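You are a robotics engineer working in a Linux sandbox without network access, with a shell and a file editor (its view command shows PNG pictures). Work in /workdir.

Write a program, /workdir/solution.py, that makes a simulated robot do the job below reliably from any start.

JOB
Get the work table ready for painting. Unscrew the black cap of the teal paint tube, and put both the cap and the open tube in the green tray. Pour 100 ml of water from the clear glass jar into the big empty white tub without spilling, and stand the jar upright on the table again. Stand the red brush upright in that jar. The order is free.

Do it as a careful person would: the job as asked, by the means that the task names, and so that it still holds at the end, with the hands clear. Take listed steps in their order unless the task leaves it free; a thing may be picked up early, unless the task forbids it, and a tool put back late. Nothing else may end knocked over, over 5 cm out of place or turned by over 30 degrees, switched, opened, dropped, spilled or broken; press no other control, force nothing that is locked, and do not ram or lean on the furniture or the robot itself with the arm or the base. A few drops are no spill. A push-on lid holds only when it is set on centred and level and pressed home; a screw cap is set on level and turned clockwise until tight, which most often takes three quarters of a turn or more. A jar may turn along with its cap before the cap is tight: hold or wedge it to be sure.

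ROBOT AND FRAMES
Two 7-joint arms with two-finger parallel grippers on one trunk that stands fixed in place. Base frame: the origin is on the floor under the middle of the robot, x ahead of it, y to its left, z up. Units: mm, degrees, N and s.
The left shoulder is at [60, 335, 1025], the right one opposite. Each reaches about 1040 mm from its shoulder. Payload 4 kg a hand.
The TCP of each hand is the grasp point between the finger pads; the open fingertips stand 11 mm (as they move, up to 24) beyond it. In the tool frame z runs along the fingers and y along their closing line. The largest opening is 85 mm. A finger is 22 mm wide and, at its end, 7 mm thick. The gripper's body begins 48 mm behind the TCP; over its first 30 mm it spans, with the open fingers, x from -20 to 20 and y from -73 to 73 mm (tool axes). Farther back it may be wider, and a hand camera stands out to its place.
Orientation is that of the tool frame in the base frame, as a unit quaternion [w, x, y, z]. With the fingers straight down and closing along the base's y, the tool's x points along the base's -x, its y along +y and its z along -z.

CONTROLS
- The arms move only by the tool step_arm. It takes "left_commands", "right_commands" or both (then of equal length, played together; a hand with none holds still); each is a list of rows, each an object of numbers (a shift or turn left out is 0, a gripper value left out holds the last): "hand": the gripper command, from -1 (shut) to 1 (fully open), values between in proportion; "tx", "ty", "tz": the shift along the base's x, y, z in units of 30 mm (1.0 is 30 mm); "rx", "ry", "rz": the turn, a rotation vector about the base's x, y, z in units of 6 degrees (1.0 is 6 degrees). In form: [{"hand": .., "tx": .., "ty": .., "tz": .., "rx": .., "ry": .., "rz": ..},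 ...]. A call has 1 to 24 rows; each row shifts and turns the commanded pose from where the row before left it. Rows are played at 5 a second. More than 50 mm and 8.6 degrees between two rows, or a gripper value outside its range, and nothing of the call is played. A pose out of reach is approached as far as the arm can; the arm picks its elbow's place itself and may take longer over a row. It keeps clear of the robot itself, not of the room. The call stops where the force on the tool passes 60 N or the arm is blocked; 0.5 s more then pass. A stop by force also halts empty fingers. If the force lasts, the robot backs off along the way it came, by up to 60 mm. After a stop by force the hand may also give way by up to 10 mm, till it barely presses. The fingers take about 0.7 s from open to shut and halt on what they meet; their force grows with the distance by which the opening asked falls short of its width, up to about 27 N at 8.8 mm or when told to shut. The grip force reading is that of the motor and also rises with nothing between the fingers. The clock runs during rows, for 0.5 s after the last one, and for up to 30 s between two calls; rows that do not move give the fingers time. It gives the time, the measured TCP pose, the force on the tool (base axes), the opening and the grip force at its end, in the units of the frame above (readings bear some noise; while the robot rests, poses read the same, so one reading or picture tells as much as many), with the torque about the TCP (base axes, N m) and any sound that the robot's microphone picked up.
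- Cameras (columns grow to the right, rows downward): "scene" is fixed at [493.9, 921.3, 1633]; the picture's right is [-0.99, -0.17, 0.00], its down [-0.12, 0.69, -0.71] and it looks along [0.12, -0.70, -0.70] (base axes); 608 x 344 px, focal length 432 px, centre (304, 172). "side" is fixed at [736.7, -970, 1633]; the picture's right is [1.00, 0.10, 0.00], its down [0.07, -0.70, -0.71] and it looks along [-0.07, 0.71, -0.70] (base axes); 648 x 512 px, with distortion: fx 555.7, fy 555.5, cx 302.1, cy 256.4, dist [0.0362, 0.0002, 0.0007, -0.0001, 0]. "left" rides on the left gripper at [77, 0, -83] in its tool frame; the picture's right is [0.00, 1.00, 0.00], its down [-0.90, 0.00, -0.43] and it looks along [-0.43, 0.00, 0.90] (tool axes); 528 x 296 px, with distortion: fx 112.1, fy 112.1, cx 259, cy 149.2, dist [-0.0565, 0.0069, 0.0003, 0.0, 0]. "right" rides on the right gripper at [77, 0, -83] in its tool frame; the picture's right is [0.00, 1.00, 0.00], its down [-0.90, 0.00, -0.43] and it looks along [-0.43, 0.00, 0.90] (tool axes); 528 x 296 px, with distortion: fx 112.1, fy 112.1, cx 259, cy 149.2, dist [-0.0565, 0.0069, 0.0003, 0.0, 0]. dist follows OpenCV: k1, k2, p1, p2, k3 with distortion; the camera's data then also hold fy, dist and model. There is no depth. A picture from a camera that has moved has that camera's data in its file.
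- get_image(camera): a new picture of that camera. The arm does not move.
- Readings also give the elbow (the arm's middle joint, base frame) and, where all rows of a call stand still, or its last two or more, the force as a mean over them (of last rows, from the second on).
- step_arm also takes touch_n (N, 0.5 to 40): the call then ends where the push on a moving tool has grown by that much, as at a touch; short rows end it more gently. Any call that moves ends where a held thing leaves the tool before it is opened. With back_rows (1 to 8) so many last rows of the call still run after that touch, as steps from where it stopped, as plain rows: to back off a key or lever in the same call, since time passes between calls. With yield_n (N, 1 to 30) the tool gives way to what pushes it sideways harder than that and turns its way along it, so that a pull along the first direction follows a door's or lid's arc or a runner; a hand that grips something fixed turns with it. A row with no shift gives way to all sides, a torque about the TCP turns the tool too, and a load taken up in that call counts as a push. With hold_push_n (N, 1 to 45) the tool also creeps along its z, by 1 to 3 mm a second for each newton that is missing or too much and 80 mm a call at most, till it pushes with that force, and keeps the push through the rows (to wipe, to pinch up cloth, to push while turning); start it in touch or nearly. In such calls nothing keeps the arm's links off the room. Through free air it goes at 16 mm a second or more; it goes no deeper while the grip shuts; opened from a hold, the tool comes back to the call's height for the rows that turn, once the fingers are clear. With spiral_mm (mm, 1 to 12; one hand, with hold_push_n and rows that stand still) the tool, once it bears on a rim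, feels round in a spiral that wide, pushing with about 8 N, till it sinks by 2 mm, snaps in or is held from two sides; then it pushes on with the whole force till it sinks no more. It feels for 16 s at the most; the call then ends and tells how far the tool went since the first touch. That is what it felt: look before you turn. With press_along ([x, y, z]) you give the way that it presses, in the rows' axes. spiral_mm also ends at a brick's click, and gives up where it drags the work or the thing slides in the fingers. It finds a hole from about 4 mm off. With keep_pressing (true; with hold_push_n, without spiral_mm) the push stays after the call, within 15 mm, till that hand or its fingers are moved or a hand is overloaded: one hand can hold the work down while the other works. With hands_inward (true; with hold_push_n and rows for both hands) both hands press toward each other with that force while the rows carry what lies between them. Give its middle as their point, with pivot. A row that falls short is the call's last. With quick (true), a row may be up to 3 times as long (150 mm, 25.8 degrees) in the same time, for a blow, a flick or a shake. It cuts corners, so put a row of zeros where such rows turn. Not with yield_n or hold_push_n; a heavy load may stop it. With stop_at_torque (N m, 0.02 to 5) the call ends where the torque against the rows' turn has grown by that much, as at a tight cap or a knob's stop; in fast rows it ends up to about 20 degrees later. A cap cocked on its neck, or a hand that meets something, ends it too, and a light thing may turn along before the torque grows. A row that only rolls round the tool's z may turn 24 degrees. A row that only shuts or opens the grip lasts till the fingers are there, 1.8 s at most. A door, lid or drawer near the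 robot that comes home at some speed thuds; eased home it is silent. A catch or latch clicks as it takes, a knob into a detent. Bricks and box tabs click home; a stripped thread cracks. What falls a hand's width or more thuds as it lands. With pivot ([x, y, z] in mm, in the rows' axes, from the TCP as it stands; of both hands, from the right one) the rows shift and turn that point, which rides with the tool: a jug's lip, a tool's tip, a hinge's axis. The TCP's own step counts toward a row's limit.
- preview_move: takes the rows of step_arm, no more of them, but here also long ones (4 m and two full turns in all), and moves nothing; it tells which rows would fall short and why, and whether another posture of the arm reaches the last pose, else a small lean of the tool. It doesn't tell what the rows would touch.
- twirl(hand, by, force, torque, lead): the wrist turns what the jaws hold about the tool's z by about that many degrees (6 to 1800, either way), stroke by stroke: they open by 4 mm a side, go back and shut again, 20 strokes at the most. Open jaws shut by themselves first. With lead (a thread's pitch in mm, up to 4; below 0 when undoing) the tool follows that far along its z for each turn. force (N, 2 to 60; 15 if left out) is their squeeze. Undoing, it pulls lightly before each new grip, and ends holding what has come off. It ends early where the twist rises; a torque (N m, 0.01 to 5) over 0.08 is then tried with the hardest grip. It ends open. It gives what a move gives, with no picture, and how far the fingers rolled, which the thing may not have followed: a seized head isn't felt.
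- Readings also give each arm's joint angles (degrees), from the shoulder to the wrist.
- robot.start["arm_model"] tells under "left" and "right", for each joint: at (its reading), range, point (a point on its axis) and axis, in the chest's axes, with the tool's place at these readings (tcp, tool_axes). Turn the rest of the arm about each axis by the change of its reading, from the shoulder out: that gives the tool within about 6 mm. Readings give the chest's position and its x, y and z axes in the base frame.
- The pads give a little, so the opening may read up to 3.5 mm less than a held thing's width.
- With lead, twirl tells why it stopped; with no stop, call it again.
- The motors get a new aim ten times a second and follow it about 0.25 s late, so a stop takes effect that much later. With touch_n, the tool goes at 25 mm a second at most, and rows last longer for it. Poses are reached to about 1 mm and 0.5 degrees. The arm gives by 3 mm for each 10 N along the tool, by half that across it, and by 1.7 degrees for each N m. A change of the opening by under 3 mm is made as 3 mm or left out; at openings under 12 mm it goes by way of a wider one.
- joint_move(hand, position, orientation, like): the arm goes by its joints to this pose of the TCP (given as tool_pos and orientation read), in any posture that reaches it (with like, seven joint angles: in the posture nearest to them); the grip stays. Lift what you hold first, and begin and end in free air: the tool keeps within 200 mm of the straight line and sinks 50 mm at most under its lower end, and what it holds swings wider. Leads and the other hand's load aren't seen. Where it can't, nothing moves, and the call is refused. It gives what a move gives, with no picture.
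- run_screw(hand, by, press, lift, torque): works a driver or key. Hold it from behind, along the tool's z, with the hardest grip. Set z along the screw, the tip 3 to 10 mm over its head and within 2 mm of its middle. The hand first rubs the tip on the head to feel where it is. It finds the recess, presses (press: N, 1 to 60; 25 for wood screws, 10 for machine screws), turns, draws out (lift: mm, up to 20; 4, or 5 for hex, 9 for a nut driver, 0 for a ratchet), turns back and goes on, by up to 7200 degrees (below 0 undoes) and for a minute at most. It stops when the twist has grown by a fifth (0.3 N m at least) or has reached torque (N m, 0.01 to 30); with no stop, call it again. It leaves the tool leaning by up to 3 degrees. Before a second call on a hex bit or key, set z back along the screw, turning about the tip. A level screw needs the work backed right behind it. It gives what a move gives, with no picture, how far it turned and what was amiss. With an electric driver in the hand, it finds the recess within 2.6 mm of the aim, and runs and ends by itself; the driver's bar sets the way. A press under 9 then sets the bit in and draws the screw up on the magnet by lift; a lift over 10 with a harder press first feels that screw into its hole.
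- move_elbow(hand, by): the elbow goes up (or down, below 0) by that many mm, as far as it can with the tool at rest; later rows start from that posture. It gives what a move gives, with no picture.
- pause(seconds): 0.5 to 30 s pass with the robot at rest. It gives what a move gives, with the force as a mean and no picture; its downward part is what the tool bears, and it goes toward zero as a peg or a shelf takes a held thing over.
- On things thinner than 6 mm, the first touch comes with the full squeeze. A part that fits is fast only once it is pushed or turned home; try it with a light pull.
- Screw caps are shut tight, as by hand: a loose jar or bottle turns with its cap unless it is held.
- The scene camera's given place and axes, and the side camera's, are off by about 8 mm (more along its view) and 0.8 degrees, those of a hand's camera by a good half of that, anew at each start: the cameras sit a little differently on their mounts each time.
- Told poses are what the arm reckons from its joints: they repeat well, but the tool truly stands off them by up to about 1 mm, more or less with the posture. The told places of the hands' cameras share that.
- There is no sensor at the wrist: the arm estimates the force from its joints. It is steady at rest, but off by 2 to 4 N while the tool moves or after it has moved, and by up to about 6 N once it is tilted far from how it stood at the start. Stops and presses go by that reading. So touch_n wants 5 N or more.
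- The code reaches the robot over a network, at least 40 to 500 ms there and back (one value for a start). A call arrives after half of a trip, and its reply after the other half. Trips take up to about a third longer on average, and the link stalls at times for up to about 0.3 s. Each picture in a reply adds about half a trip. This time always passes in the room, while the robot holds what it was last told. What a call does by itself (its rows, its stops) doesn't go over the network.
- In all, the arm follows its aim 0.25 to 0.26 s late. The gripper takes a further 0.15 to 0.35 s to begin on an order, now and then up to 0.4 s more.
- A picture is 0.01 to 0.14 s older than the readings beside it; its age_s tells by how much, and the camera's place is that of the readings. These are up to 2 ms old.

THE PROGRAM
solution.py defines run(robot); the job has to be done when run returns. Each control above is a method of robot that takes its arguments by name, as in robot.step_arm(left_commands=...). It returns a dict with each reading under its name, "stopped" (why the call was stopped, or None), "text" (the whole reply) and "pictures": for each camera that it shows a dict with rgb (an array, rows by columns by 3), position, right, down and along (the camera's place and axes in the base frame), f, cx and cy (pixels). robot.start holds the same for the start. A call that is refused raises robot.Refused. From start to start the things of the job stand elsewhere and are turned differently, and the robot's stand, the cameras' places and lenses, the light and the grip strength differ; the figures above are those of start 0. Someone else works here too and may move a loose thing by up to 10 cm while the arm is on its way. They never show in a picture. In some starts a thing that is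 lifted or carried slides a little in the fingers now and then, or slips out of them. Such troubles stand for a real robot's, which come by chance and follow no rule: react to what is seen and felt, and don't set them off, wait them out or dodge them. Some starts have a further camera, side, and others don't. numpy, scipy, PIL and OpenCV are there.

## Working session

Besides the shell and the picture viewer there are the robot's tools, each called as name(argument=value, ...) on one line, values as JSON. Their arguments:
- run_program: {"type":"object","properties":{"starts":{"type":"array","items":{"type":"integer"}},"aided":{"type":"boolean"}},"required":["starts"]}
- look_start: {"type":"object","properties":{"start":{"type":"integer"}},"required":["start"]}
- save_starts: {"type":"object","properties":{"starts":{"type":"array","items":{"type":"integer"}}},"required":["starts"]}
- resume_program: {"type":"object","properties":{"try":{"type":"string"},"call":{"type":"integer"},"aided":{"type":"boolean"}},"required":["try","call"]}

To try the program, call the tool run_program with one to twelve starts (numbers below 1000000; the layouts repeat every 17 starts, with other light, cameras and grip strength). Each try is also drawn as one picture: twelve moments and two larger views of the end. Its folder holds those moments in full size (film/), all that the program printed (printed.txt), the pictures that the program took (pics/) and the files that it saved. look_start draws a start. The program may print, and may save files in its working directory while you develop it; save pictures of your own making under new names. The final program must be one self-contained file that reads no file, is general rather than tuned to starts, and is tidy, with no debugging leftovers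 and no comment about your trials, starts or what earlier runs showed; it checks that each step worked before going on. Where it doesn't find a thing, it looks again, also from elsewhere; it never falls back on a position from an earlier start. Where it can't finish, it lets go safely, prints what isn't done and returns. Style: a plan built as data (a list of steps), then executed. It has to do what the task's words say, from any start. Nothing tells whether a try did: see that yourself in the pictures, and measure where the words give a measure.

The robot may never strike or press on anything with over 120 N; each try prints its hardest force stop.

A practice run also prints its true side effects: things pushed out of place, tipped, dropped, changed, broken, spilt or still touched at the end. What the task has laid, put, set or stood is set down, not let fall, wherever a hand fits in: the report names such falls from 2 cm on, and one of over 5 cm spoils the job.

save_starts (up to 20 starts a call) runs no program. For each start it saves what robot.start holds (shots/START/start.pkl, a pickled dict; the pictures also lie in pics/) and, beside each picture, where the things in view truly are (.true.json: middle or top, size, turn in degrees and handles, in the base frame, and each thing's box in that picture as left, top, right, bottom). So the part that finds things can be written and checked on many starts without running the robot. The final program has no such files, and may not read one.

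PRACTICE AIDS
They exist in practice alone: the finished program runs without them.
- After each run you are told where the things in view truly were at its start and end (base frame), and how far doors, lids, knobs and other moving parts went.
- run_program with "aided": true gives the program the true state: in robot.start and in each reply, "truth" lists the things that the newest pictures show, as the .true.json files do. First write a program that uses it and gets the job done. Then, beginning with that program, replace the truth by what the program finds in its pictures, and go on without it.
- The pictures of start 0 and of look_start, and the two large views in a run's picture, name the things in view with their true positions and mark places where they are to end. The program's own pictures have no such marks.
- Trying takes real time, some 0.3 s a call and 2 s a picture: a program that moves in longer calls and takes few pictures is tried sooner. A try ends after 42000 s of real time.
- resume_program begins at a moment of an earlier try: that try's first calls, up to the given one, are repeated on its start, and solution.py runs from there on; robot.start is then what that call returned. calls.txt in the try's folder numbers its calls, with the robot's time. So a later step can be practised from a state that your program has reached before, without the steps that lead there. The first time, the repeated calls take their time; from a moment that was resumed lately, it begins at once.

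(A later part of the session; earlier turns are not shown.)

```bash
cd /workdir && cat src/a_geom.py src/b_view.py src/c_fit.py
```

```text
"""Gets the work table ready for painting: opens the teal tube, pours 100 ml, stands the brush in the jar."""
from collections import namedtuple
from itertools import product

import cv2
import numpy as np
from scipy.optimize import brentq, least_squares
from scipy.spatial.transform import Rotation, Slerp

UP = np.array([0.0, 0.0, 1.0])
HANDS = ("left", "right")

# Sizes and heights in mm.
TABLE = 740.0
TRAY_LENGTH, TRAY_WIDTH, TRAY_FLOOR, TRAY_RIM = 300.0, 250.0, TABLE + 7, TABLE + 35
TUB_RADIUS, TUB_OPENING, TUB_TOP = 88.0, 65.0, TABLE + 158
JAR_RADIUS, JAR_BORE, JAR_HEIGHT, JAR_FLOOR = 39.5, 36.5, 100.0, 7.0
TUBE_TAIL, TUBE_SHOULDER, TUBE_RADIUS = 75.0, 52.0, 19.3
CAP_SEAT, CAP_LENGTH, CAP_RADIUS = 63.0, 24.5, 18.5
BRUSH_LENGTH, POT_RADIUS, POT_TOP = 216.0, 38.5, TABLE + 55

# How the things are held: from the tube's middle, from the brush's upper end, and over the jar's foot.
TUBE_HOLD, BRUSH_HOLD, JAR_HOLD = 43.0, 35.0, 58.0
JAR_TILT = 70.0

# The last part of a way down, which is felt for, and the room kept under a load that may slide in the fingers.
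GAP, SLIDE = 12.0, 50.0

Thing = namedtuple("Thing", "place axis quality water", defaults=(1.0, None))


class Setback(Exception):
    """A check has failed; the step may be tried again."""


class Pose(namedtuple("Pose", "place axes")):
    """Where a hand's TCP is, and its tool axes as columns."""

    def shifted(self, by):
        return Pose(self.place + by, self.axes)

    def raised(self, by):
        return self.shifted(by * UP)

    def backed(self, by):
        return self.shifted(-by * self.axes[:, 2])

    def above(self, z):
        return self.raised(max(z - self.place[2], 0))

    def own(self, thing):
        """A thing as told in the tool's axes."""
        return thing._replace(place=(thing.place - self.place) @ self.axes, axis=thing.axis @ self.axes)

    def carrying(self, thing):
        """Where a thing is that is told in the tool's axes."""
        return thing._replace(place=self.place + self.axes @ thing.place, axis=self.axes @ thing.axis)


def unit(v):
    v = np.asarray(v, float)
    return v / np.linalg.norm(v, axis=-1, keepdims=True)


def turn(axis, degrees):
    return cv2.Rodrigues(unit(axis) * np.radians(degrees))[0]


def level(heading, rising=0.0):
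    """The unit vector that points along a heading, and upwards by rising degrees."""
    a, b = np.broadcast_arrays(np.radians(heading), np.radians(rising))
    return np.stack([np.cos(a) * np.cos(b), np.sin(a) * np.cos(b), np.sin(b)], -1)


def heading_of(v):
    return float(np.degrees(np.arctan2(v[1], v[0])))


def wrap(degrees):
    return (degrees + 180.0) % 360.0 - 180.0


def at(xy, z):
    xy = np.asarray(xy, float)[..., :2]
    return np.concatenate([xy, np.broadcast_to(z, xy.shape[:-1])[..., None]], -1)


def apart(a, b):
    """The distance as seen from above."""
    return np.linalg.norm(np.asarray(a)[..., :2] - np.asarray(b)[..., :2], axis=-1)


def soft(x, zero, one):
    return np.clip((x - zero) / (one - zero), 0, 1)


def attitude(heading, tilt):
    """Tool axes: fingers swung up from straight down by tilt towards heading, the camera on that side."""
    return turn(UP, heading) @ turn([0, 1, 0], -tilt) @ np.diag([1.0, -1.0, -1.0])


def ring(centre, radius, count=48):
    return centre[..., None, :] + radius * level(np.arange(count) * 360.0 / count)




def angle(a, b):
    return float(np.degrees(np.arccos(np.clip(a @ b, -1, 1))))


def aligning(a, b):
    """The smallest turn that takes one unit vector to another."""
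    return turn(np.cross(a, b) + 1e-12, angle(a, b))


def pose_for(held, place, axis, axes):
    """The pose, as near to axes as can be, that brings a held thing to a place and axis."""
    axes = aligning(axes @ held.axis, axis) @ axes
    return Pose(place - axes @ held.place, axes)
# ---------------------------------------------------------------- pictures

class View:
    """A picture of a hand camera, with the camera's model corrected by its mount error."""

    def __init__(self, hand, picture, mount, opening):
        self.hand, self.opening = hand, opening
        self.rgb = np.asarray(picture["rgb"]).astype(np.float32)
        self.told_place = np.array(picture["position"], float)
        self.told_axes = Rotation.from_matrix(
            np.array([picture["right"], picture["down"], picture["along"]], float).T).as_matrix()
        self.focal = np.array([picture["f"], picture.get("fy", picture["f"])], float)
        self.centre = np.array([picture["cx"], picture["cy"]], float) - 0.5
        self.dist = np.array(picture.get("dist", np.zeros(5)), float)
        self.mount(mount)
        r, g, b = np.moveaxis(np.log(cv2.GaussianBlur(self.rgb, (0, 0), 0.7) + 8), -1, 0)
        self.tones = {"light": g, "dark": -g, "green": g - r, "blue": b - r,
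                      "red": np.maximum(r - g - 0.5 * np.maximum(g - b - 0.3, 0), 0),
                      "teal": soft(g - r, 0.2, 1.2) * soft(g - b, 0.3, 0.18),
                      "tray": soft(g - r, 0.3, 0.8) * soft(g - b, 0.15, 0.25) * soft(g - b, 0.75, 0.55)}

    def mount(self, error):
        self.place = self.told_place + self.told_axes @ error[:3]
        self.axes = self.told_axes @ cv2.Rodrigues(np.radians(error[3:]))[0]

    def _distort(self, p):
        k1, k2, p1, p2, k3 = self.dist
        x, y = p[..., 0], p[..., 1]
        r2 = x * x + y * y
        k = 1 + r2 * (k1 + r2 * (k2 + r2 * k3))
        return np.stack([x * k + 2 * p1 * x * y + p2 * (r2 + 2 * x * x),
                         y * k + p1 * (r2 + 2 * y * y) + 2 * p2 * x * y], -1)

    def project(self, points):
        c = (np.asarray(points, float) - self.place) @ self.axes
        flat = np.clip(c[..., :2] / np.maximum(c[..., 2:], 1e-3), -5, 5)
        return self._distort(flat) * self.focal + self.centre

    def bearings(self, pixels):
        """Unit vectors towards pixels, in the camera's own axes."""
        seen = (np.asarray(pixels, float) - self.centre) / self.focal
        p = seen.copy()
        for _ in range(25):
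            p += 0.7 * (seen - self._distort(p))
        return unit(np.concatenate([p, np.ones_like(p[..., :1])], -1))

    def rays(self, pixels):
        return self.bearings(pixels) @ self.axes.T

    def on_plane(self, pixels, z):
        d = self.rays(pixels)
        return self.place + d * ((z - self.place[2]) / np.minimum(d[..., 2], -1e-3))[..., None]

    def shows(self, pixels):
        """Whether pixels lie in the picture and clear of the camera's own gripper."""
        h, w = self.rgb.shape[:2]
        inside = (pixels[..., 0] > 2) & (pixels[..., 0] < w - 3) & (pixels[..., 1] > 2) & (pixels[..., 1] < h - 3)
        x, y = np.moveaxis((pixels - self.centre) / self.focal, -1, 0)
        pad = 0.0042 * self.opening
        return inside & (y < np.interp(np.abs(x), [pad - 0.04, pad, pad + 0.2, 1.0, 1.9], [0.65, 0.1, 0.1, 0.42, 1.35]))

    def sample(self, pixels, tone=None):
        image = self.tones.get(tone, self.rgb)
        flat = np.asarray(pixels, np.float32).reshape(-1, 2)
        padded = np.zeros((-(-len(flat) // 1024) * 1024, 2), np.float32)
        padded[:len(flat)] = flat
        values = cv2.remap(image, padded.reshape(-1, 1024, 2), None, cv2.INTER_CUBIC, borderMode=cv2.BORDER_REPLICATE)
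        return values.reshape(len(padded), -1)[:len(flat)].reshape(pixels.shape[:-1] + image.shape[2:])


class Plan:
    """A grid on the table; pictures are laid on it as seen from above."""

    def __init__(self, low, high, step):
        self.low, self.step = np.array(low, float), step
        self.xy = np.stack(np.meshgrid(np.arange(low[0], high[0], step), np.arange(low[1], high[1], step)), -1)

    def points(self, z):
        return np.concatenate([self.xy, np.full_like(self.xy[..., :1], z)], -1)

    def place(self, cells):
        return self.low + self.step * np.asarray(cells, float)

    def lay(self, view, z, tone=None, steepest=70.0):
        """The picture on the plane at height z, and the cells that it shows well."""
        points = self.points(z)
        pixels = view.project(points)
        steep = unit(view.place - points)[..., 2] > np.cos(np.radians(steepest))
        return view.sample(pixels, tone), view.shows(pixels) & steep

    def blend(self, views, z, tone):
        """A tone on the plane at height z, as the mean of the views that show it."""
        images, good = map(np.array, zip(*[self.lay(view, z, tone) for view in views]))
        return ((images * good).sum(0) / np.maximum(good.sum(0), 1)).astype(np.float32)

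    def mean(self, image, inner, outer):
        """The mean of an image over a ring round each cell."""
        steps = np.arange(-(outer // self.step), outer // self.step + 1) * self.step
        distance = np.hypot(*np.meshgrid(steps, steps))
        kernel = ((distance >= inner) & (distance <= outer)).astype(np.float32)
        return cv2.filter2D(image, -1, kernel / kernel.sum())

    def peaks(self, image, count, spacing):
        """The places of the highest maxima."""
        image, places = image.copy(), []
        for _ in range(count):
            places.append(self.xy.reshape(-1, 2)[image.argmax()])
            image[apart(self.xy, places[-1]) < spacing] = -np.inf
        return places


def peak(values, k):
    """The place of a maximum between samples."""
    a, b, c = values[k - 1], values[k], values[k + 1]
    return k + 0.5 * (a - c) / min(a - 2 * b + c, -1e-9)


def matches(views):
    """Spots on the table that two views share: (view, view, pixel, pixel)."""
    plan, half, reach = Plan((330, -620), (1150, 620), 2.5), 7, 14
    laid = []
    for view in views:
        image, good = plan.lay(view, TABLE + 15, steepest=58.0)
        image = cv2.GaussianBlur(image, (0, 0), 0.8)
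        laid.append((image, cv2.erode(good.astype(np.uint8), np.ones((2 * half + 1,) * 2), borderValue=0)))
    found = []
    for i, (first, good_first) in enumerate(laid):
        grey = np.sqrt(np.maximum(first.mean(2), 1))
        corners = cv2.goodFeaturesToTrack(grey, 160, 0.002, 6, mask=good_first, blockSize=7)
        for x, y in ([] if corners is None else corners[:, 0].astype(int)):
            patch = first[y - half:y + half + 1, x - half:x + half + 1]
            x0, y0 = max(x - half - reach, 0), max(y - half - reach, 0)
            for j, (second, good_second) in enumerate(laid):
                if j == i or not good_second[y, x]:
                    continue
                score = cv2.matchTemplate(second[y0:y + half + reach + 1, x0:x + half + reach + 1], patch,
                                          cv2.TM_CCOEFF_NORMED)
                v, u = np.unravel_index(score.argmax(), score.shape)
                if score[v, u] < 0.85 or not (0 < u < score.shape[1] - 1 and 0 < v < score.shape[0] - 1):
                    continue
                other = (x0 + half + peak(score[v], u), y0 + half + peak(score[:, u], v))
                found.append((i, j, views[i].project(at(plan.place((x, y)), TABLE + 15)),
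                              views[j].project(at(plan.place(other), TABLE + 15))))
    return found


def calibrate(views):
    """Finds how each hand camera really sits on its mount: rays to the same spot have to meet, most on the table."""
    found = matches(views)
    errors, usual = np.zeros(12), np.tile([4, 4, 8, 0.5, 0.5, 0.5], 2)
    if len(found) < 100:
        return dict(zip(HANDS, errors.reshape(2, 6))), 0
    index = np.array([m[:2] for m in found])
    bearings = np.array([m[2:] for m in found])
    bearings = np.concatenate([bearings, bearings[..., :1]], -1)
    for n, view in enumerate(views):
        bearings[index == n] = view.bearings(bearings[index == n][:, :2])

    def meeting(errors):
        """Per match: by how many pixels the rays miss, the height at which they meet, and its pixels per mm."""
        for view in views:
            view.mount(errors.reshape(2, 6)[HANDS.index(view.hand)])
        places = np.array([v.place for v in views])[index]
        a, b = np.einsum("nkij,nkj->kni", np.array([v.axes for v in views])[index], bearings)
        base, normal = places[:, 1] - places[:, 0], np.cross(a, b)
        spread = np.hypot(np.linalg.norm(np.cross(base, a), axis=1), np.linalg.norm(np.cross(base, b), axis=1))
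        sine = np.linalg.norm(normal, axis=1) + 1e-6
        height = places[:, 0, 2] + a[:, 2] * (np.cross(base, b) * normal).sum(1) / sine ** 2
        focal = views[0].focal[0]
        return -focal * (base * normal).sum(1) / spread, height, focal * sine / 450

    def residuals(errors, on_table):
        miss, height, gain = meeting(errors)
        return np.r_[miss, ((height - TABLE) * gain)[on_table], 0.3 * errors / usual]

    on_table = np.zeros(len(found), bool)
    for scale, band in ((1.5, 0), (0.5, 7), (0.3, 4), (0.25, 3), (0.25, 0)):
        errors = least_squares(residuals, errors, loss="cauchy", f_scale=scale, x_scale=usual, args=(on_table,)).x
        miss, height, gain = meeting(errors)
        on_table = (np.abs(height - TABLE) < band) & (np.abs(miss) < 0.6) & (gain > 0.06)
    return dict(zip(HANDS, errors.reshape(2, 6))), int((np.abs(miss) < 0.5).sum())




# ---------------------------------------------------------------- fitting outlines

def climb(score, start, reach, rounds=8):
    """The best numbers near start, for a score that rates many guesses at once; and their score."""
    best, reach = np.array(start, float), np.array(reach, float)
    counts = np.where(reach == 0, 1, 5 if np.count_nonzero(reach) < 4 else 3)
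    grid = np.stack(np.meshgrid(*[np.linspace(-1, 1, n) for n in counts]), -1).reshape(-1, len(best))
    for _ in range(rounds):
        guesses = best + grid * reach
        scores = score(guesses)
        best, reach = guesses[scores.argmax()], reach * (0.55 if counts.max() == 5 else 0.7)
    return best, float(scores.max())


def best_of(fits):
    return max(fits, key=lambda fit: fit[1], default=(None, 0.0))


def evidence(views, measure):
    """The mean of measure(view) -> (values, pixels) over all the points that the views show."""
    total = count = 0.0
    for view in views:
        values, pixels = measure(view)
        shown = view.shows(pixels)
        total, count = total + (values * shown).sum(-1), count + shown.sum(-1)
    return total / np.maximum(count, 0.8 * shown.shape[-1])


def outline(views, tone, step, curves):
    """From -1 to 1: how clearly a tone is higher by step inside the closed curves(view) than outside."""
    def measure(view):
        pixels = view.project(curves(view))
        along = np.roll(pixels, -1, -2) - np.roll(pixels, 1, -2)
        out = 1.3 * unit(along[..., ::-1] * [1, -1] + 1e-9)
        out *= np.sign((out * (pixels - pixels.mean(-2, keepdims=True))).sum((-1, -2), keepdims=True))
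        return np.tanh((view.sample(pixels - out, tone) - view.sample(pixels + out, tone)) / step), pixels
    return evidence(views, measure)


def filling(views, tone, points):
    """The mean of a tone at points."""
    def measure(view):
        pixels = view.project(points)
        return view.sample(pixels, tone), pixels
    return evidence(views, measure)


def redder(view, points, axis):
    """How much redder than their surroundings the points of a thin rod are."""
    across = unit(np.cross(axis[..., None, :], view.place - points))
    red = [view.sample(view.project(points + offset * across), "red") for offset in (-12, -2, 2, 12)]
    around = np.maximum(red[0], red[3])
    return (np.tanh((red[1] - around) / 0.6) + np.tanh((red[2] - around) / 0.6)) / 2, view.project(points)


def line(start, end, count):
    return start[..., None, :] + (end - start)[..., None, :] * np.linspace(0, 1, count)[:, None]


def arc(view, centre, axis, radius, far=False):
    """The part of a ring round an axis that faces a camera, or else the rest of it."""
    side = unit(np.cross(axis, view.place - centre) + 1e-9)
    near = np.cross(side, axis)
    edge = np.arccos(np.minimum(radius / np.maximum(((view.place - centre) * near).sum(-1), 1e-3), 0.95))
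    angles = (np.where(far, np.pi - edge, edge)[..., None] * np.linspace(-1, 1, 11))[..., None]
    near = near * np.where(far, -1.0, 1.0)[..., None]
    return centre[..., None, :] + radius * (np.cos(angles) * near[..., None, :] + np.sin(angles) * side[..., None, :])


def joined(a, b, count):
    """The closed curve that two curves make with straight lines between their ends."""
    return np.concatenate([a, line(a[..., -1, :], b[..., -1, :], count)[..., 1:-1, :],
                           b[..., ::-1, :], line(b[..., 0, :], a[..., 0, :], count)[..., 1:-1, :]], -2)


def cylinder(view, base, axis, length, radius, free_base=True):
    """The outline of a cylinder; a base that is not free adjoins something as thick."""
    ahead = ((view.place - base) * axis).sum(-1)
    return joined(arc(view, base, axis, radius, (ahead < 0) & free_base),
                  arc(view, base + np.asarray(length)[..., None] * axis, axis, radius, ahead > length), 10)
```

```bash
cd /workdir && cat src/d_find.py
```

```text
# ---------------------------------------------------------------- finding the things

def area(known, reach, step):
    """The plan to search: round where a thing was last seen, or else all of the table that the hands reach."""
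    if known is None:
        return Plan((330, -660), (1100, 600), step)
    return Plan(known.place[:2] - reach, known.place[:2] + reach, step)


def tray_rim(centre, heading, inset=0.0):
    along, across = (TRAY_LENGTH / 2 - inset) * level(heading), (TRAY_WIDTH / 2 - inset) * level(heading + 90)
    sides = (along, across), (-across, along), (-along, -across), (across, -along)
    return np.concatenate([line(centre + a + 0.88 * b, centre + a - 0.88 * b, 12) for a, b in sides], -2)


def find_tray(views, known=None):
    def score(g):
        rim = tray_rim(at(g, TRAY_RIM), g[:, 2])
        return (outline(views, "tray", 0.5, lambda view: rim)
                + 0.5 * filling(views, "tray", tray_rim(at(g, TRAY_RIM), g[:, 2], 12)))

    plan = area(known, 330, 6)
    spots = plan.peaks(plan.mean(plan.blend(views, TRAY_RIM, "tray"), 0, 150), 1, 0) + ([known.place[:2]] if known else [])
    headings = heading_of(known.axis) + np.array([-15, 0, 15]) if known else range(0, 180, 30)
    g, quality = best_of(climb(score, [*spot, heading], [24, 24, 12]) for spot in spots for heading in headings)
    return Thing(at(g, TABLE), level(g[2]), quality) if quality > 0.4 else None


def find_tub(views, known=None):
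    def score(g):
        top = at(g, TUB_TOP)
        return (outline(views, "light", 0.4, lambda view: ring(top, TUB_RADIUS))
                - outline(views, "light", 0.2, lambda view: ring(top, TUB_OPENING))) / 2

    plan = area(known, 260, 6)
    light = plan.blend(views, TUB_TOP, "light")
    light[light == 0] = np.median(light[light > 0]) if light.any() else 0
    rim = plan.mean(light, TUB_OPENING + 4, TUB_RADIUS - 4)
    spots = plan.peaks(2 * rim - plan.mean(light, TUB_RADIUS + 4, TUB_RADIUS + 20) - plan.mean(light, 45, TUB_OPENING - 3), 4, 60)
    g, quality = best_of(climb(score, spot, [12, 12]) for spot in spots)
    return Thing(at(g, TABLE), UP, quality) if quality > 0.3 else None


def tube_score(views, centre, axis, flat, capped):
    """How well a tube fits; its crimped tail lies along flat."""
    def body(view):
        shoulder = arc(view, centre + TUBE_SHOULDER * axis, axis, TUBE_RADIUS)
        half = 27 * flat * np.sign(((shoulder[..., -1, :] - shoulder[..., 0, :]) * flat).sum(-1, keepdims=True))
        return joined(line(centre - TUBE_TAIL * axis - half, centre - TUBE_TAIL * axis + half, 9), shoulder, 14)

    def cap(view):
        return cylinder(view, centre + CAP_SEAT * axis, axis, CAP_LENGTH, CAP_RADIUS, False)

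    teal = outline(views, "teal", 0.6, body)
    return (teal + 0.6 * outline(views, "dark", 1.0, cap)) / 1.6 if capped else teal


def find_tube(views, known=None, floor=TABLE, capped=True):
    """The teal tube lying on the table or in the tray."""
    def score(g):
        return tube_score(views, at(g, floor + 14), level(g[:, 2], 5), level(g[:, 2] + 90), capped)

    plan, fits = area(known, 220, 4), []
    teal = plan.blend(views, floor + 20, "teal")
    for spot in plan.peaks(plan.mean(teal, 0, 45), 2, 110):
        weights = teal * (teal > 0.35) * (apart(plan.xy, spot) < 110)
        if weights.sum() > 40:
            middle = np.average(plan.xy.reshape(-1, 2), 0, weights.ravel())
            way = np.linalg.eigh(np.cov(plan.xy.reshape(-1, 2).T, aweights=weights.ravel()))[1][:, 1]
            fits += [climb(score, [*(middle + 14 * w), heading_of(w)], [10, 10, 8]) for w in (way, -way)]
    g, quality = best_of(fits)
    return Thing(at(g, floor + 14), level(g[2], 5), quality) if quality > 0.3 else None


def find_jar(views, known=None, water=62.0, reach=180):
    """The jar by its bluish water and greenish glass; water is about the height of the water over the table."""
    def score(g):
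        foot, surface = at(g, TABLE), at(g, TABLE + g[:, 2])
        coloured = soft(np.abs(filling(views, "green", ring(surface, 22, 12)) - 0.03), 0.12, 0.3)
        return (outline(views, "blue", 0.12, lambda view: ring(surface, JAR_BORE))
                + 0.5 * outline(views, "green", 0.08, lambda view: cylinder(view, foot, UP, JAR_HEIGHT, JAR_RADIUS))
                + 0.5 * outline(views, "dark", 0.25, lambda view: cylinder(view, foot, UP, g[:, 2], JAR_RADIUS))
                - coloured) / 2

    plan = area(known, reach, 4)
    blue, green = (np.clip(plan.blend(views, TABLE + water, tone), -0.25, 0.25) for tone in ("blue", "green"))
    blue -= np.abs(green) > 0.2
    spots = plan.peaks(plan.mean(blue, 0, 32) - plan.mean(np.maximum(blue, -0.25), 42, 60), 4 if known else 8, 40)
    g, quality = best_of(climb(score, [*spot, water], [10, 10, 8], 3) for spot in spots)
    g, quality = climb(score, g, [3, 3, 4], 5)
    return Thing(at(g, TABLE), UP, quality, g[2]) if quality > 0.1 else None


def find_brush(views, known=None):
    """The red brush standing in something: its place is that of its upper end."""
    def rod(g):
        return at(g, 900), unit(at(g[:, 2:], 1))

    def score(g):
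        middle, axis = rod(g)
        return evidence(views, lambda view: redder(view, line(middle - 45 * axis, middle + 45 * axis, 16), axis))

    plan = area(known, 170, 5)
    rods = line(plan.points(885), plan.points(915), 3)
    spots = plan.peaks(evidence(views, lambda view: redder(view, rods, UP)), 6, 30)
    g, quality = best_of(climb(score, [*spot, 0, 0], [8, 8, 0.15, 0.15], 5) for spot in spots)
    g, quality = climb(score, g, [2, 2, 0.05, 0.05])
    middle, axis = (x[0] for x in rod(g[None]))
    return Thing(brush_end(views, middle, axis, quality), axis, quality) if quality > 0.25 else None


def find_cap(views, known=None, floor=TABLE):
    """The loose black cap, standing or lying on its side."""
    def standing(g):
        return outline(views, "dark", 1.0, lambda view: cylinder(view, at(g, floor), UP, CAP_LENGTH, CAP_RADIUS))

    def lying(g):
        axis = level(g[:, 2])
        base = at(g, floor + CAP_RADIUS) - CAP_LENGTH / 2 * axis
        return outline(views, "dark", 1.0, lambda view: cylinder(view, base, axis, CAP_LENGTH, CAP_RADIUS))

    plan, fits = area(known, 200, 4), []
    dark = plan.blend(views, floor + 15, "dark")
    dark[dark == 0] = dark.min()
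    for spot in plan.peaks(plan.mean(dark, 0, 14) - plan.mean(dark, 28, 40), 5, 40):
        g, quality = climb(standing, spot, [8, 8], 5)
        fits.append((Thing(at(g, floor + CAP_LENGTH / 2), UP, quality), quality))
        g, quality = best_of(climb(lying, [*g, heading], [5, 5, 30], 5) for heading in (0, 90))
        fits.append((Thing(at(g, floor + CAP_RADIUS), level(g[2]), quality), quality))
    cap, quality = best_of(fits)
    return cap if quality > 0.4 else None


def find_pots(views):
    """The middles of the lids of the paint pots."""
    plan = Plan((450, -350), (950, 400), 5)
    light = plan.blend(views, POT_TOP, "light")
    spots = plan.peaks(plan.mean(light, 20, 34) - plan.mean(light, 43, 55), 12, 50)
    fits = [climb(lambda g: outline(views, "light", 0.4, lambda view: ring(at(g, POT_TOP), POT_RADIUS)), spot, [8, 8], 4)
            for spot in spots]
    return [g for g, quality in fits if quality > 0.3]


def find_held_tube(views, expected, flat, capped):
    """The tube between the fingers, where it may have slid or swung; flat is their closing line."""
    normal = np.cross(expected.axis, flat)

    def tube(g):
        axis = unit(expected.axis + g[:, 3:4] * normal + g[:, 4:5] * flat)
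        return expected.place + g[:, :3] @ [expected.axis, normal, flat] + TUBE_HOLD * (expected.axis - axis), axis

    def score(g):
        return tube_score(views, *tube(g), flat, capped)

    g, quality = best_of(climb(score, [along, 0, 0, swing, 0], [3, 3, 1, 0.06, 0], 3)
                         for along in (-18, -9, 0, 9, 18) for swing in (-0.3, -0.15, 0, 0.15, 0.3))
    g, quality = climb(score, g, [1.5, 1.5, 1, 0.03, 0.02])
    return Thing(*(x[0] for x in tube(g[None])), quality) if quality > 0.25 else None


def find_held_jar(views, expected, water):
    """The jar between the fingers, where it may have slid down."""
    return expected


def find_held_brush(views, expected, pose):
    """The brush hanging from the fingers, between whose pads it may have swung."""
    closing = pose.axes[:, 1]
    across = np.cross(closing, expected.axis)

    def rod(g):
        return pose.place + g[:, :2] @ [across, closing], unit(expected.axis + g[:, 2:] * across)

    def score(g):
        held, axis = rod(g)
        return evidence(views, lambda view: redder(view, line(held - 30 * axis, held - 110 * axis, 24), axis))

    g, quality = best_of(climb(score, [0, 0, swing], [4, 0, 0.05], 4) for swing in np.arange(-4, 5) / 10)
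    held, axis = (x[0] for x in rod(g[None]))
    return Thing(held + BRUSH_HOLD * axis, axis, quality) if quality > 0.25 else None


def brush_in_jar(views, jar):
    """The brush, if it stands out of the jar's mouth."""
    def rod(g):
        return at(jar.place[:2] + g[:, :2], TABLE + JAR_HEIGHT), unit(at(g[:, 2:], 1))

    def score(g):
        mouth, axis = rod(g)
        return evidence(views, lambda view: redder(view, line(mouth, mouth + 95 * axis, 20), axis))

    g, quality = best_of(climb(score, [*(28 * way), *(lean * way)], [6, 6, 0.1, 0.1], 5)
                         for way in level(np.arange(0, 360, 30))[:, :2] for lean in (0.2, 0.5))
    mouth, axis = (x[0] for x in rod(g[None]))
    outside = BRUSH_LENGTH - (JAR_HEIGHT - JAR_FLOOR) / axis[2]
    return Thing(mouth + outside * axis, axis, quality) if quality > 0.3 else None


def brush_end(views, start, axis, quality):
    """Where the red handle ends, going from start along axis."""
    points = line(start, start + 120 * axis, 121)
    profile = evidence(views, lambda view: redder(view, points[:, None], axis))
    return points[np.cumsum(profile - 0.4 * quality).argmax()]


FINDERS = {"tray": find_tray, "tub": find_tub, "tube": find_tube, "cap": find_cap, "jar": find_jar, "brush": find_brush}
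```

```bash
cd /workdir && cat src/e_arms.py src/f_pour.py
```

```text
# ---------------------------------------------------------------- moving

def eased(paths, speed, spin, ease):
    """Row by row, the poses along each hand's path; the hands keep time and start and stop gently."""
    tracks = {}
    for hand, path in paths.items():
        places = np.array([pose.place for pose in path])
        turns = Rotation.from_matrix([pose.axes for pose in path])
        efforts = np.maximum(np.linalg.norm(np.diff(places, axis=0), axis=1) / speed,
                             np.degrees((turns[1:] * turns[:-1].inv()).magnitude()) / spin)
        tracks[hand] = np.r_[0, np.cumsum(efforts + 1e-3)], places, turns
    count = int(np.ceil(max(times[-1] for times, _, _ in tracks.values())))
    shares = np.clip(np.arange(1 - ease, count + ease) / count, 0, 1)

    def smooth(values):
        return np.convolve(values, np.ones(ease) / ease, "valid")

    poses = {}
    for hand, (times, places, turns) in tracks.items():
        track = np.stack([smooth(np.interp(shares * times[-1], times, column)) for column in places.T], -1)
        axes = Slerp(times, turns)(np.clip(smooth(shares), 0, 1) * times[-1]).as_matrix()
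        poses[hand] = [Pose(*pair) for pair in zip(track, axes)]
    return poses


def row(start, end):
    spin = np.degrees(Rotation.from_matrix(end.axes @ start.axes.T).as_rotvec())
    return dict(zip(("tx", "ty", "tz", "rx", "ry", "rz"), map(float, np.r_[(end.place - start.place) / 30, spin / 6])))


class Arms:
    """The robot's controls, with its latest readings."""

    def __init__(self, robot):
        self.robot, self.readings = robot, dict(robot.start)
        self.mounts = {hand: np.zeros(6) for hand in HANDS}

    def call(self, control, **arguments):
        try:
            reply = getattr(self.robot, control)(**arguments)
        except self.robot.Refused as refusal:
            raise Setback(f"{control} was refused: {refusal}") from None
        self.readings.update(reply)
        return reply

    def pose(self, hand):
        axes = Rotation.from_quat(np.roll(self.readings[hand + "_orientation"], -1)).as_matrix()
        return Pose(np.array(self.readings[hand + "_tool_pos"], float), axes)

    def opening(self, hand):
        return self.readings[hand + "_gripper_width"]

    def posture(self, hand):
        return [float(a) for a in self.readings[hand + "_joint angles"]]

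    def look(self, hand):
        picture = self.call("get_image", camera=hand)["pictures"][hand]
        return View(hand, picture, self.mounts[hand], self.opening(hand))

    def grip(self, hand, opening):
        self.call("step_arm", **{hand + "_commands": [{"hand": opening / 42.5 - 1}]})

    def play(self, poses, openings=None, **options):
        """Goes through poses, one a row; tells why it was stopped, if it was."""
        rows = {hand: [row(*pair) for pair in zip(track, track[1:])] for hand, track in poses.items()}
        for hand, opening in (openings or {}).items():
            rows[hand][0]["hand"] = opening / 42.5 - 1
        for first in range(0, max(map(len, rows.values())), 24):
            commands = {hand + "_commands": part[first:first + 24] for hand, part in rows.items()}
            stopped = self.call("step_arm", **commands, **options)["stopped"]
            if stopped:
                return stopped
        return None

    def move(self, speed=48.0, spin=8.0, ease=2, openings=None, **paths):
        """Moves one hand or both through free air."""
        stopped = self.play(eased({hand: [self.pose(hand), *path] for hand, path in paths.items()}, speed, spin, ease),
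                            openings)
        for hand, path in paths.items():
            if np.linalg.norm(self.pose(hand).place - path[-1].place) > 8:
                raise Setback(f"the {hand} hand fell short ({stopped})")

    def feel(self, hand, goal, force, speed=5.0):
        """Moves slowly till the hand gets there or touches something; tells how far off it ended."""
        self.play(eased({hand: [self.pose(hand), goal]}, speed, 2.0, 1), touch_n=force)
        return float(np.linalg.norm(self.pose(hand).place - goal.place))

    def roll(self, hand, wrist):
        """Rolls a hand about its fingers till the last joint stands at an angle."""
        pose, by = self.pose(hand), wrist - self.posture(hand)[6]
        self.move(**{hand: [Pose(pose.place, pose.axes @ turn(UP, by * k / 4)) for k in (1, 2, 3, 4)]}, spin=16)

    def swing(self, hand, goal, posture):
        """Goes to a pose by the joints, to end in a posture that leaves room for what follows."""
        orientation = np.roll(Rotation.from_matrix(goal.axes).as_quat(), 1)
        self.call("joint_move", hand=hand, position=goal.place.tolist(), orientation=orientation.tolist(), like=posture)
        if np.linalg.norm(self.pose(hand).place - goal.place) > 10:
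            raise Setback(f"the {hand} arm did not get to its posture")


# ---------------------------------------------------------------- room and reach

SHOULDERS = {"left": np.array([60.0, 335.0, 1025.0]), "right": np.array([60.0, -335.0, 1025.0])}
UPPER_ARM, FOREARM, WRIST = 420.0, 310.0, 310.0


def reaches(hand, pose):
    """Whether an arm gets to a pose without being stretched, folded or bent too far at the wrist."""
    line_to_wrist = pose.backed(WRIST).place - SHOULDERS[hand]
    span = np.linalg.norm(line_to_wrist)
    if not 270 < span < UPPER_ARM + FOREARM - 12:
        return False
    play = np.degrees(np.arccos((span ** 2 + FOREARM ** 2 - UPPER_ARM ** 2) / (2 * span * FOREARM)))
    return angle(line_to_wrist / span, pose.axes[:, 2]) < 108 + 0.5 * play


def hovering(pose):
    """Where a hand stops to look before it sets something down."""
    return pose.raised(120).backed(20)


def hand_points(pose, opening):
    """Points on the outside of the gripper."""
    half = opening / 2
    tip = np.sqrt(57 ** 2 - (half - 5) ** 2) - 32
    sections = (11, half + 8, tip), (11, half + 10, -10), (14, half + 22, -30), (20, half + 31, -48), (20, half + 31, -78)
    fingers = [(a * x, b * y, z) for x, y, z in sections for a in (-1, 1) for b in (-1, -0.5, 0.5, 1) if z < -40 or abs(b) == 1]
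    body = [ring(z * UP, 43, 12) for z in (-85, -120, -160, -200, -250)]
    return pose.place + np.concatenate([fingers, *body]) @ pose.axes.T


def clearance(points, obstacles):
    """The least distance from points to upright cylinders (x, y, radius, top)."""
    aside = apart(points[:, None], obstacles) - obstacles[:, 2]
    return np.maximum(aside, points[:, 2:] - obstacles[:, 3]).min(initial=np.inf)


def inside(tray, points):
    """How far points lie inside the tray's rim."""
    offset = points - tray.place
    return np.minimum(TRAY_LENGTH / 2 - np.abs(offset @ tray.axis), TRAY_WIDTH / 2 - np.abs(offset @ np.cross(UP, tray.axis)))


def choose(options, what):
    """The best of (merit, option)."""
    options = list(options)
    if not options:
        raise Setback(f"no way to {what} is in reach")
    return max(options, key=lambda option: option[0])[1]


# ---------------------------------------------------------------- pouring

WANTED, SHORTFALL = 100.0, 13.0
ML_PER_MM = np.pi * JAR_BORE ** 2 / 1000
POUR = dict(side=1, ahead=0.0, beyond=15.0, rise=7, hold=7, flow=0.6, held_back=0.5)


def tilts(first, last):
    """The jar's tilt row by row: from just short of spilling on to last, a rest, and briskly back."""
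    steps = np.r_[first, np.linspace(first, last, POUR["rise"] + 1), np.full(POUR["hold"], last),
                  last - 8.0 * np.arange(1, 7), last - 48.0]
    return np.convolve(np.maximum(steps, 0), [0.5, 0.5], "valid")


def outflow(water, track):
    """The millilitres that run over the lip, as over a weir, while the jar follows a track of tilts."""
    depth = JAR_HEIGHT - JAR_FLOOR
    x = (np.arange(40) + 0.5) / 20 * JAR_BORE
    strips = 2 * np.sqrt(x * (2 * JAR_BORE - x)) * JAR_BORE / 20 / 1000
    heads = np.linspace(0, 30, 16)
    left = start = (water - JAR_FLOOR) * ML_PER_MM
    for tilt in np.radians(np.interp(np.arange(0, len(track) - 1, 0.25), np.arange(len(track)), track)) + 1e-3:
        holds = np.clip(depth + heads[:, None] / np.cos(tilt) - x * np.tan(tilt), 0, depth) @ strips
        head = max(np.interp(left, holds + 1e-6 * heads, heads) - POUR["held_back"], 0)
        left -= 0.05 * POUR["flow"] * np.pi / 2 * np.sqrt(9810 * JAR_BORE / np.sin(tilt)) * head ** 2 / 1000
    return start - left


def pouring_tilts(water, millilitres):
    """The track of tilts that pours so much from a jar whose water stands so high."""
    first = np.degrees(np.arctan((JAR_HEIGHT - water) / JAR_BORE)) - 10
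    try:
        return tilts(first, brentq(lambda last: outflow(water, tilts(first, last)) - millilitres, first, 88, xtol=0.05))
    except ValueError:
        raise Setback("the jar holds too little water") from None


def pouring_pose(held, tub, tilt):
    """The right hand's pose with the jar tilted so far and its lip low over the tub's mouth."""
    heading = heading_of(tub.place - SHOULDERS["right"])
    way = level(heading + 90 * POUR["side"])
    upright = pose_for(held, np.zeros(3), UP, attitude(heading + POUR["side"] * POUR["ahead"], JAR_TILT))
    tipped = turn(np.cross(UP, way), tilt)
    lip = at(tub.place + POUR["beyond"] * way, TUB_TOP + JAR_HEIGHT * np.cos(np.radians(tilt)) + 16)
    pose = Pose(lip + tipped @ (upright.place - JAR_HEIGHT * UP - JAR_RADIUS * way), tipped @ upright.axes)
    return pose.raised(max(TUB_TOP + 12 - hand_points(pose, 2 * JAR_RADIUS)[:, 2].min(), 0))
```

```bash
cd /workdir && sed -n 1,330p src/g_job.py
```

```text
# ---------------------------------------------------------------- the job

# Places to look from, as (TCP, heading, tilt) of the left hand; the right hand's are their mirror images.
FIRST_LOOKS = [((580, 190, 1010), -140, 0), ((520, 230, 1000), -85, 50), ((500, 180, 1000), -40, 20), ((540, 170, 1000), 15, 25)]
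FURTHER_LOOKS = [((560, 340, 1060), 5, 15), ((620, 190, 1030), -55, 20), ((470, 190, 1010), -10, 15)]
OUT_OF_THE_WAY = ((480, 520, 1050), -20, 25)
BESIDE_TUB = Pose(np.array([380.0, 620.0, 1120.0]), attitude(-60, 40))

# Joint angles near which an arm has room for what follows.
FIRST_POSTURE = [18.0, 33.0, 6.0, 68.0, -4.0, 79.0, 128.0]
ELBOW_UP = [20.0, 25.0, 0.0, 100.0, 0.0, 50.0, 0.0]
BESIDE_TUB_POSTURE = [-50.0, 30.0, 20.0, 70.0, -40.0, 110.0, 130.0]
JAR_POSTURE = [10.0, 40.0, 0.0, 125.0, 60.0, -70.0, 0.0]

# For each thing: the opening to come with, the opening to ask for, and the readings that mean it is held.
Grip = namedtuple("Grip", "wide shut least most")
GRIPS = {"tube": Grip(66, 25, 30, 47), "cap": Grip(62, 15, 20, 44), "jar": Grip(85, 0, 72, 83), "brush": Grip(40, 0, 2, 16)}

# What a hand holds: its name, how it sits in the tool's axes, and the pose in which it was taken.
Load = namedtuple("Load", "name held taken")


def vantage(hand, place, heading, tilt):
    side = 1 if hand == "left" else -1
    return Pose(np.multiply(place, [1.0, side, 1.0]), attitude(side * heading, tilt))


class Job:
    """What is known of the table and what the hands hold, and the steps that change it."""

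    def __init__(self, robot):
        self.arms = Arms(robot)
        self.things, self.loads, self.pots = {}, {}, []
        self.capped, self.stowed = True, set()
        self.full, self.poured = None, 0.0

    # ------------------------------------------------------------ looking

    def find(self, name, views, known=None):
        if name == "jar":
            return find_jar(views, known, self.water())
        hints = {"capped": self.capped} if name == "tube" else {}
        thing = FINDERS[name](views, known, **hints)
        if thing and name in ("tube", "cap") and self.floor(thing.place) > TABLE:
            return FINDERS[name](views, thing, TRAY_FLOOR, **hints)
        return thing

    def floor(self, place):
        return TRAY_FLOOR if "tray" in self.things and inside(self.things["tray"], place) > 0 else TABLE

    def thing(self, name):
        if name not in self.things:
            raise Setback(f"the {name} has not been found")
        return self.things[name]

    def look(self, *cameras):
        return [self.arms.look(camera) for camera in cameras]

    def refind(self, name, views):
        """Finds a thing near where it was; tells how far it is from there."""
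        before = self.thing(name)
        now = self.find(name, views, before)
        if now is None:
            raise Setback(f"the {name} is not to be seen where it was")
        self.things[name] = now
        return float(apart(now.place, before.place))

    def look_round(self, hands, places):
        views = []
        for place in places:
            self.arms.move(**{hand: [vantage(hand, *place)] for hand in hands})
            views += self.look(*hands)
        return views

    def take_stock(self, views):
        """Finds all that is not in a hand; tells what is missing."""
        names = [name for name in FINDERS if not self.holder(name) and not (name == "cap" and self.capped)]
        for name in names:
            known = self.things.pop(name, None)
            thing = known and self.find(name, views, known) or self.find(name, views)
            if thing:
                self.things[name] = thing
        return [name for name in names if name not in self.things]

    def survey(self):
        for hand in HANDS:
            self.arms.swing(hand, vantage(hand, *FIRST_LOOKS[0]).raised(50), FIRST_POSTURE)
        views = self.look_round(HANDS, FIRST_LOOKS)
        self.arms.mounts, agreeing = calibrate(views)
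        if self.take_stock(views) or agreeing < 400:
            views += self.look_round(HANDS, FURTHER_LOOKS)
            self.arms.mounts, agreeing = calibrate(views)
            self.take_stock(views)
        self.pots = find_pots(views)

    def obstacles(self, *ignored):
        """What stands on the table, as upright cylinders (x, y, radius, top)."""
        seen = {name: thing for name, thing in self.things.items() if name not in ignored and not self.holder(name)}
        parts = [(*pot, POT_RADIUS, POT_TOP) for pot in self.pots]
        for name, (place, axis, *_) in seen.items():
            if name == "tray":
                parts += [(*p[:2], 9, TRAY_RIM) for p in tray_rim(place, heading_of(axis), 4)]
            elif name == "tube":
                parts += [(*(place + s * axis)[:2], 25, place[2] + 24) for s in range(-60, 76, 15)]
            elif name == "brush":
                parts += [(*(place - 150 * axis)[:2], 62, TABLE + 105), (*(place - 50 * axis)[:2], 20, place[2])]
            else:
                radius, top = {"tub": (TUB_RADIUS, TUB_TOP), "jar": (JAR_RADIUS, TABLE + JAR_HEIGHT),
                               "cap": (22, place[2] + CAP_RADIUS)}[name]
                parts.append((*place[:2], radius, top))
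        return np.reshape(parts, (-1, 4))

    # ------------------------------------------------------------ holding

    def holder(self, name):
        return next((hand for hand, load in self.loads.items() if load.name == name), None)

    def holds(self, hand):
        grip = GRIPS[self.loads[hand].name]
        return grip.least < self.arms.opening(hand) < grip.most

    def carried(self, hand):
        """Where the thing in a hand is; raises if it is gone."""
        if not self.holds(hand):
            raise Setback(f"the {self.loads[hand].name} is not in the {hand} hand")
        return self.arms.pose(hand).carrying(self.loads[hand].held)

    def note(self, hand, name, thing):
        """Remembers how a thing sits in a hand."""
        pose = self.arms.pose(hand)
        self.loads[hand] = Load(name, pose.own(thing), self.loads[hand].taken if hand in self.loads else pose)
        self.stowed.discard(name)

    def pinch(self, hand, name, point, headings, liked_tilt):
        """The pose in which to take a lying thing at a point from above, the fingers closing across a heading."""
        parts, grip = self.obstacles(name), GRIPS[name]

        def options():
            for heading, tilt, lean in product(headings, (25, 10, 0, -10, -25), (0, -12, 12, -24, 24)):
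                pose = Pose(point, turn(level(heading), lean) @ attitude(heading, tilt))
                lowest = min(hand_points(pose, opening)[:, 2].min() for opening in (grip.wide, grip.least))
                pose = pose.backed(max(self.floor(point) + 0.5 - lowest, 0) / -pose.axes[2, 2])
                if reaches(hand, pose) and reaches(hand, pose.backed(120)):
                    room = min(clearance(hand_points(pose, grip.wide), parts), 12)
                    yield room - 0.1 * abs(tilt - liked_tilt) - 0.3 * abs(lean) - 0.03 * abs(wrap(heading - 15)), pose
        return choose(options(), f"take the {name}")

    def close_in(self, hand, name, grasp_for, stages, watchers=()):
        """Nears a thing by stages (back, up), finding it anew at each; returns the pose to grasp it in."""
        path = [self.arms.pose(hand).above(960)]
        for _ in range(4):
            for back, up in stages:
                stage = grasp_for(self.thing(name)).backed(back).raised(up)
                self.arms.move(**{hand: path + [stage]}, openings={hand: GRIPS[name].wide})
                path = []
                if self.refind(name, self.look(hand, *watchers)) > 12:
                    print(f"The {name} has moved.")
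                    path = [stage.raised(60)]
                    break
            else:
                return grasp_for(self.things[name])
        raise Setback(f"the {name} does not stay in one place")

    def grasp(self, hand, name, pose):
        if self.arms.feel(hand, pose, 10) > 5:
            raise Setback(f"the {hand} hand met something on its way to the {name}")
        self.arms.grip(hand, GRIPS[name].shut)
        self.note(hand, name, self.things[name])
        self.carried(hand)

    def set_down(self, hand, pose):
        """Lowers a load till it stands; an early touch counts only when it is felt again."""
        self.carried(hand)
        if self.arms.pose(hand).place[2] > pose.place[2] + 2 * GAP:
            self.arms.feel(hand, pose.raised(GAP), 7)
        for _ in range(4):
            before = self.arms.pose(hand).place[2]
            self.arms.feel(hand, pose.raised(-GAP), 7, 2.5)
            if self.arms.pose(hand).place[2] < pose.place[2] + 6 or self.arms.pose(hand).place[2] > before - 2:
                break
        self.things[self.loads[hand].name] = self.carried(hand)

    def open_fingers(self, hand):
        self.arms.grip(hand, min(self.arms.opening(hand) + 22, 85))
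        self.loads.pop(hand, None)

    def lift_clear(self, hand):
        pose, name = self.arms.pose(hand), self.loads[hand].name if hand in self.loads else None
        if name is None:
            self.open_fingers(hand)
        if name == "jar":
            upright = pose_for(self.loads[hand].held, 0, UP, pose.axes).axes
            path = [pose.raised(20), Pose(pose.above(1000).raised(20).place, upright)]
        elif name in (None, "cap"):
            path = [pose.backed(60), pose.backed(60).above(1000)]
        else:
            path = [pose.above(1100 if name == "brush" else 1000)]
        self.arms.play(eased({hand: [pose, *path]}, 25.0, 5.0, 3))

    def take_note_of_losses(self):
        self.arms.call("pause", seconds=1.0)
        for hand in [hand for hand in self.loads if not self.holds(hand)]:
            lost = self.loads.pop(hand)
            print(f"The {lost.name} is out of the {hand} hand.")
            self.things[lost.name] = self.arms.pose(hand).carrying(lost.held)

    def regroup(self):
        """After a setback: lifts the hands clear and looks over the table again, from other places."""
        self.take_note_of_losses()
        for hand in HANDS:
            self.lift_clear(hand)
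        lookers = [hand for hand in HANDS if hand not in self.loads or self.loads[hand].name in ("tube", "cap")]
        for hand in sorted(HANDS, key=lambda hand: -abs(self.arms.pose(hand).place[1] - SHOULDERS[hand][1])):
            pose, first = self.arms.pose(hand), vantage(hand, *FURTHER_LOOKS[0])
            if hand in lookers:
                if hand in self.loads and abs(self.arms.posture(hand)[6]) > 110:
                    self.arms.roll(hand, 0)
                self.arms.swing(hand, first, ELBOW_UP)
            else:
                self.arms.move(**{hand: [Pose(at(first.place, pose.place[2]), pose.axes)]}, speed=25, ease=3)
        self.take_stock(self.look_round(lookers, FURTHER_LOOKS))

    def put_back(self, hand):
        """Sets a load down where it was taken; the cap goes to a free part of the table."""
        load, way = self.loads[hand], UP
        if load.name == "cap":
            spots = Plan((520, -200), (660, 160), 20).points(TABLE).reshape(-1, 3)
            berth = choose(self.cap_berths(hand, spots), "set the cap on the table")
        elif load.name == "jar":
            berth = self.jar_berth()
        else:
            berth = load.taken
            way = berth.carrying(load.held).axis if load.name == "brush" else UP
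        over = berth.shifted(150 * way)
        start = self.arms.pose(hand).above(over.place[2])
        self.arms.move(**{hand: [start, over.above(start.place[2]), over, berth.shifted(SLIDE * way)]}, speed=25, ease=3)
        self.set_down(hand, berth)
        self.open_fingers(hand)
        self.arms.move(**{hand: [berth.backed(60), berth.backed(100).raised(50)]}, speed=35)

    def let_go_safely(self):
        """Sets down what the hands still hold, and lifts them clear."""
        for hand in HANDS:
            try:
                self.take_note_of_losses()
                self.lift_clear(hand)
                if hand in self.loads:
                    self.put_back(hand)
                self.arms.swing(hand, vantage(hand, *OUT_OF_THE_WAY), ELBOW_UP)
            except Setback as setback:
                print(f"While clearing the {hand} hand: {setback}.")

    # ------------------------------------------------------------ tube and cap

    def tube_grasp(self, tube):
        return self.pinch("right", "tube", tube.place + TUBE_HOLD * tube.axis, [heading_of(tube.axis)], 25)

    def take_tube(self):
        if not self.holder("tube"):
            pose = self.close_in("right", "tube", self.tube_grasp, [(120, 0), (50, 0)])
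            self.grasp("right", "tube", pose)
            self.arms.move(right=[hovering(pose)], speed=35)

    def see_held_tube(self):
        tube = find_held_tube(self.look(*HANDS), self.carried("right"), self.arms.pose("right").axes[:, 1], self.capped)
        if tube is None:
            raise Setback("the tube is not to be seen in the hand")
        self.note("right", "tube", tube)
        return tube

    def unscrew_cap(self):
        """The right hand holds the tube out to the left hand, which twirls the cap off."""
        def at_cap(tube):
            axes = turn(tube.axis, 90) @ attitude(heading_of(-tube.axis), angle(tube.axis, UP))
            return Pose(tube.place + (CAP_SEAT + CAP_LENGTH) * tube.axis, axes)

        if not self.capped:
            return
        self.take_tube()
        held = self.loads["right"].held
        show = pose_for(held, np.array([560.0, -110.0, 910.0]), level(90, 25), attitude(90, 45))
        self.arms.move(right=[self.arms.pose("right").above(920), show], left=[at_cap(show.carrying(held)).backed(110).raised(30)],
                       openings={"left": 56})
        self.arms.move(left=[at_cap(self.see_held_tube()).backed(40)])
        if self.arms.feel("left", at_cap(self.see_held_tube()), 10) > 5:
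            raise Setback("the left hand met something on its way to the cap")
        wrist = self.arms.posture("left")[6]
        for _ in range(3):
            reply = self.arms.call("twirl", hand="left", by=-720, lead=-3, force=25, torque=1.0)
            self.carried("right")
            if "come off" in reply["text"]:
                break
        else:
            raise Setback("the cap did not come off")
        self.capped, pose = False, self.arms.pose("left")
        self.note("left", "cap", Thing(pose.backed(-CAP_LENGTH / 2).place, pose.axes[:, 2]))
        self.arms.move(left=[pose.backed(80)], speed=25)
        self.carried("left")
        self.arms.roll("left", wrist)
        self.carried("left")
        self.see_held_tube()

    def tray_spots(self):
        tray = self.thing("tray")
        return tray_rim(at(tray.place, TRAY_FLOOR), heading_of(tray.axis), 52)

    def tube_berth(self):
        """The right hand's pose that lays the tube well inside the tray and leaves room for the cap."""
        tray, held, spots = self.thing("tray"), self.loads["right"].held, self.tray_spots()
        cap = self.things["cap"].place if self.in_tray("cap") else spots[apart(spots, SHOULDERS["left"]).argmin()]

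        def options():
            for spot in Plan(tray.place[:2] - 90, tray.place[:2] + 91, 15).points(TRAY_FLOOR + 14).reshape(-1, 3):
                for heading in range(-90, 151, 15):
                    body = line(spot - TUBE_TAIL * level(heading), spot + TUBE_TAIL * level(heading), 5)
                    margin = inside(tray, body).min()
                    if margin > 38:
                        pose = pose_for(held, spot, level(heading, 5), attitude(heading, 25))
                        if reaches("right", pose) and reaches("right", hovering(pose)):
                            yield 2 * min(margin, 65) + min(apart(body, cap).min(), 120) - 0.1 * abs(heading - 30), pose
        return choose(options(), "lay the tube in the tray")

    def cap_berths(self, hand, spots):
        """The poses, with their merits, in which a hand can set the cap down at one of some spots."""
        held, parts, others = self.loads[hand].held, self.obstacles(), self.obstacles("tray")
        for spot in spots:
            for tilt in (0, 15, 30, 40, 50, 55):
                axes = attitude(heading_of(spot - SHOULDERS[hand]), tilt)
```

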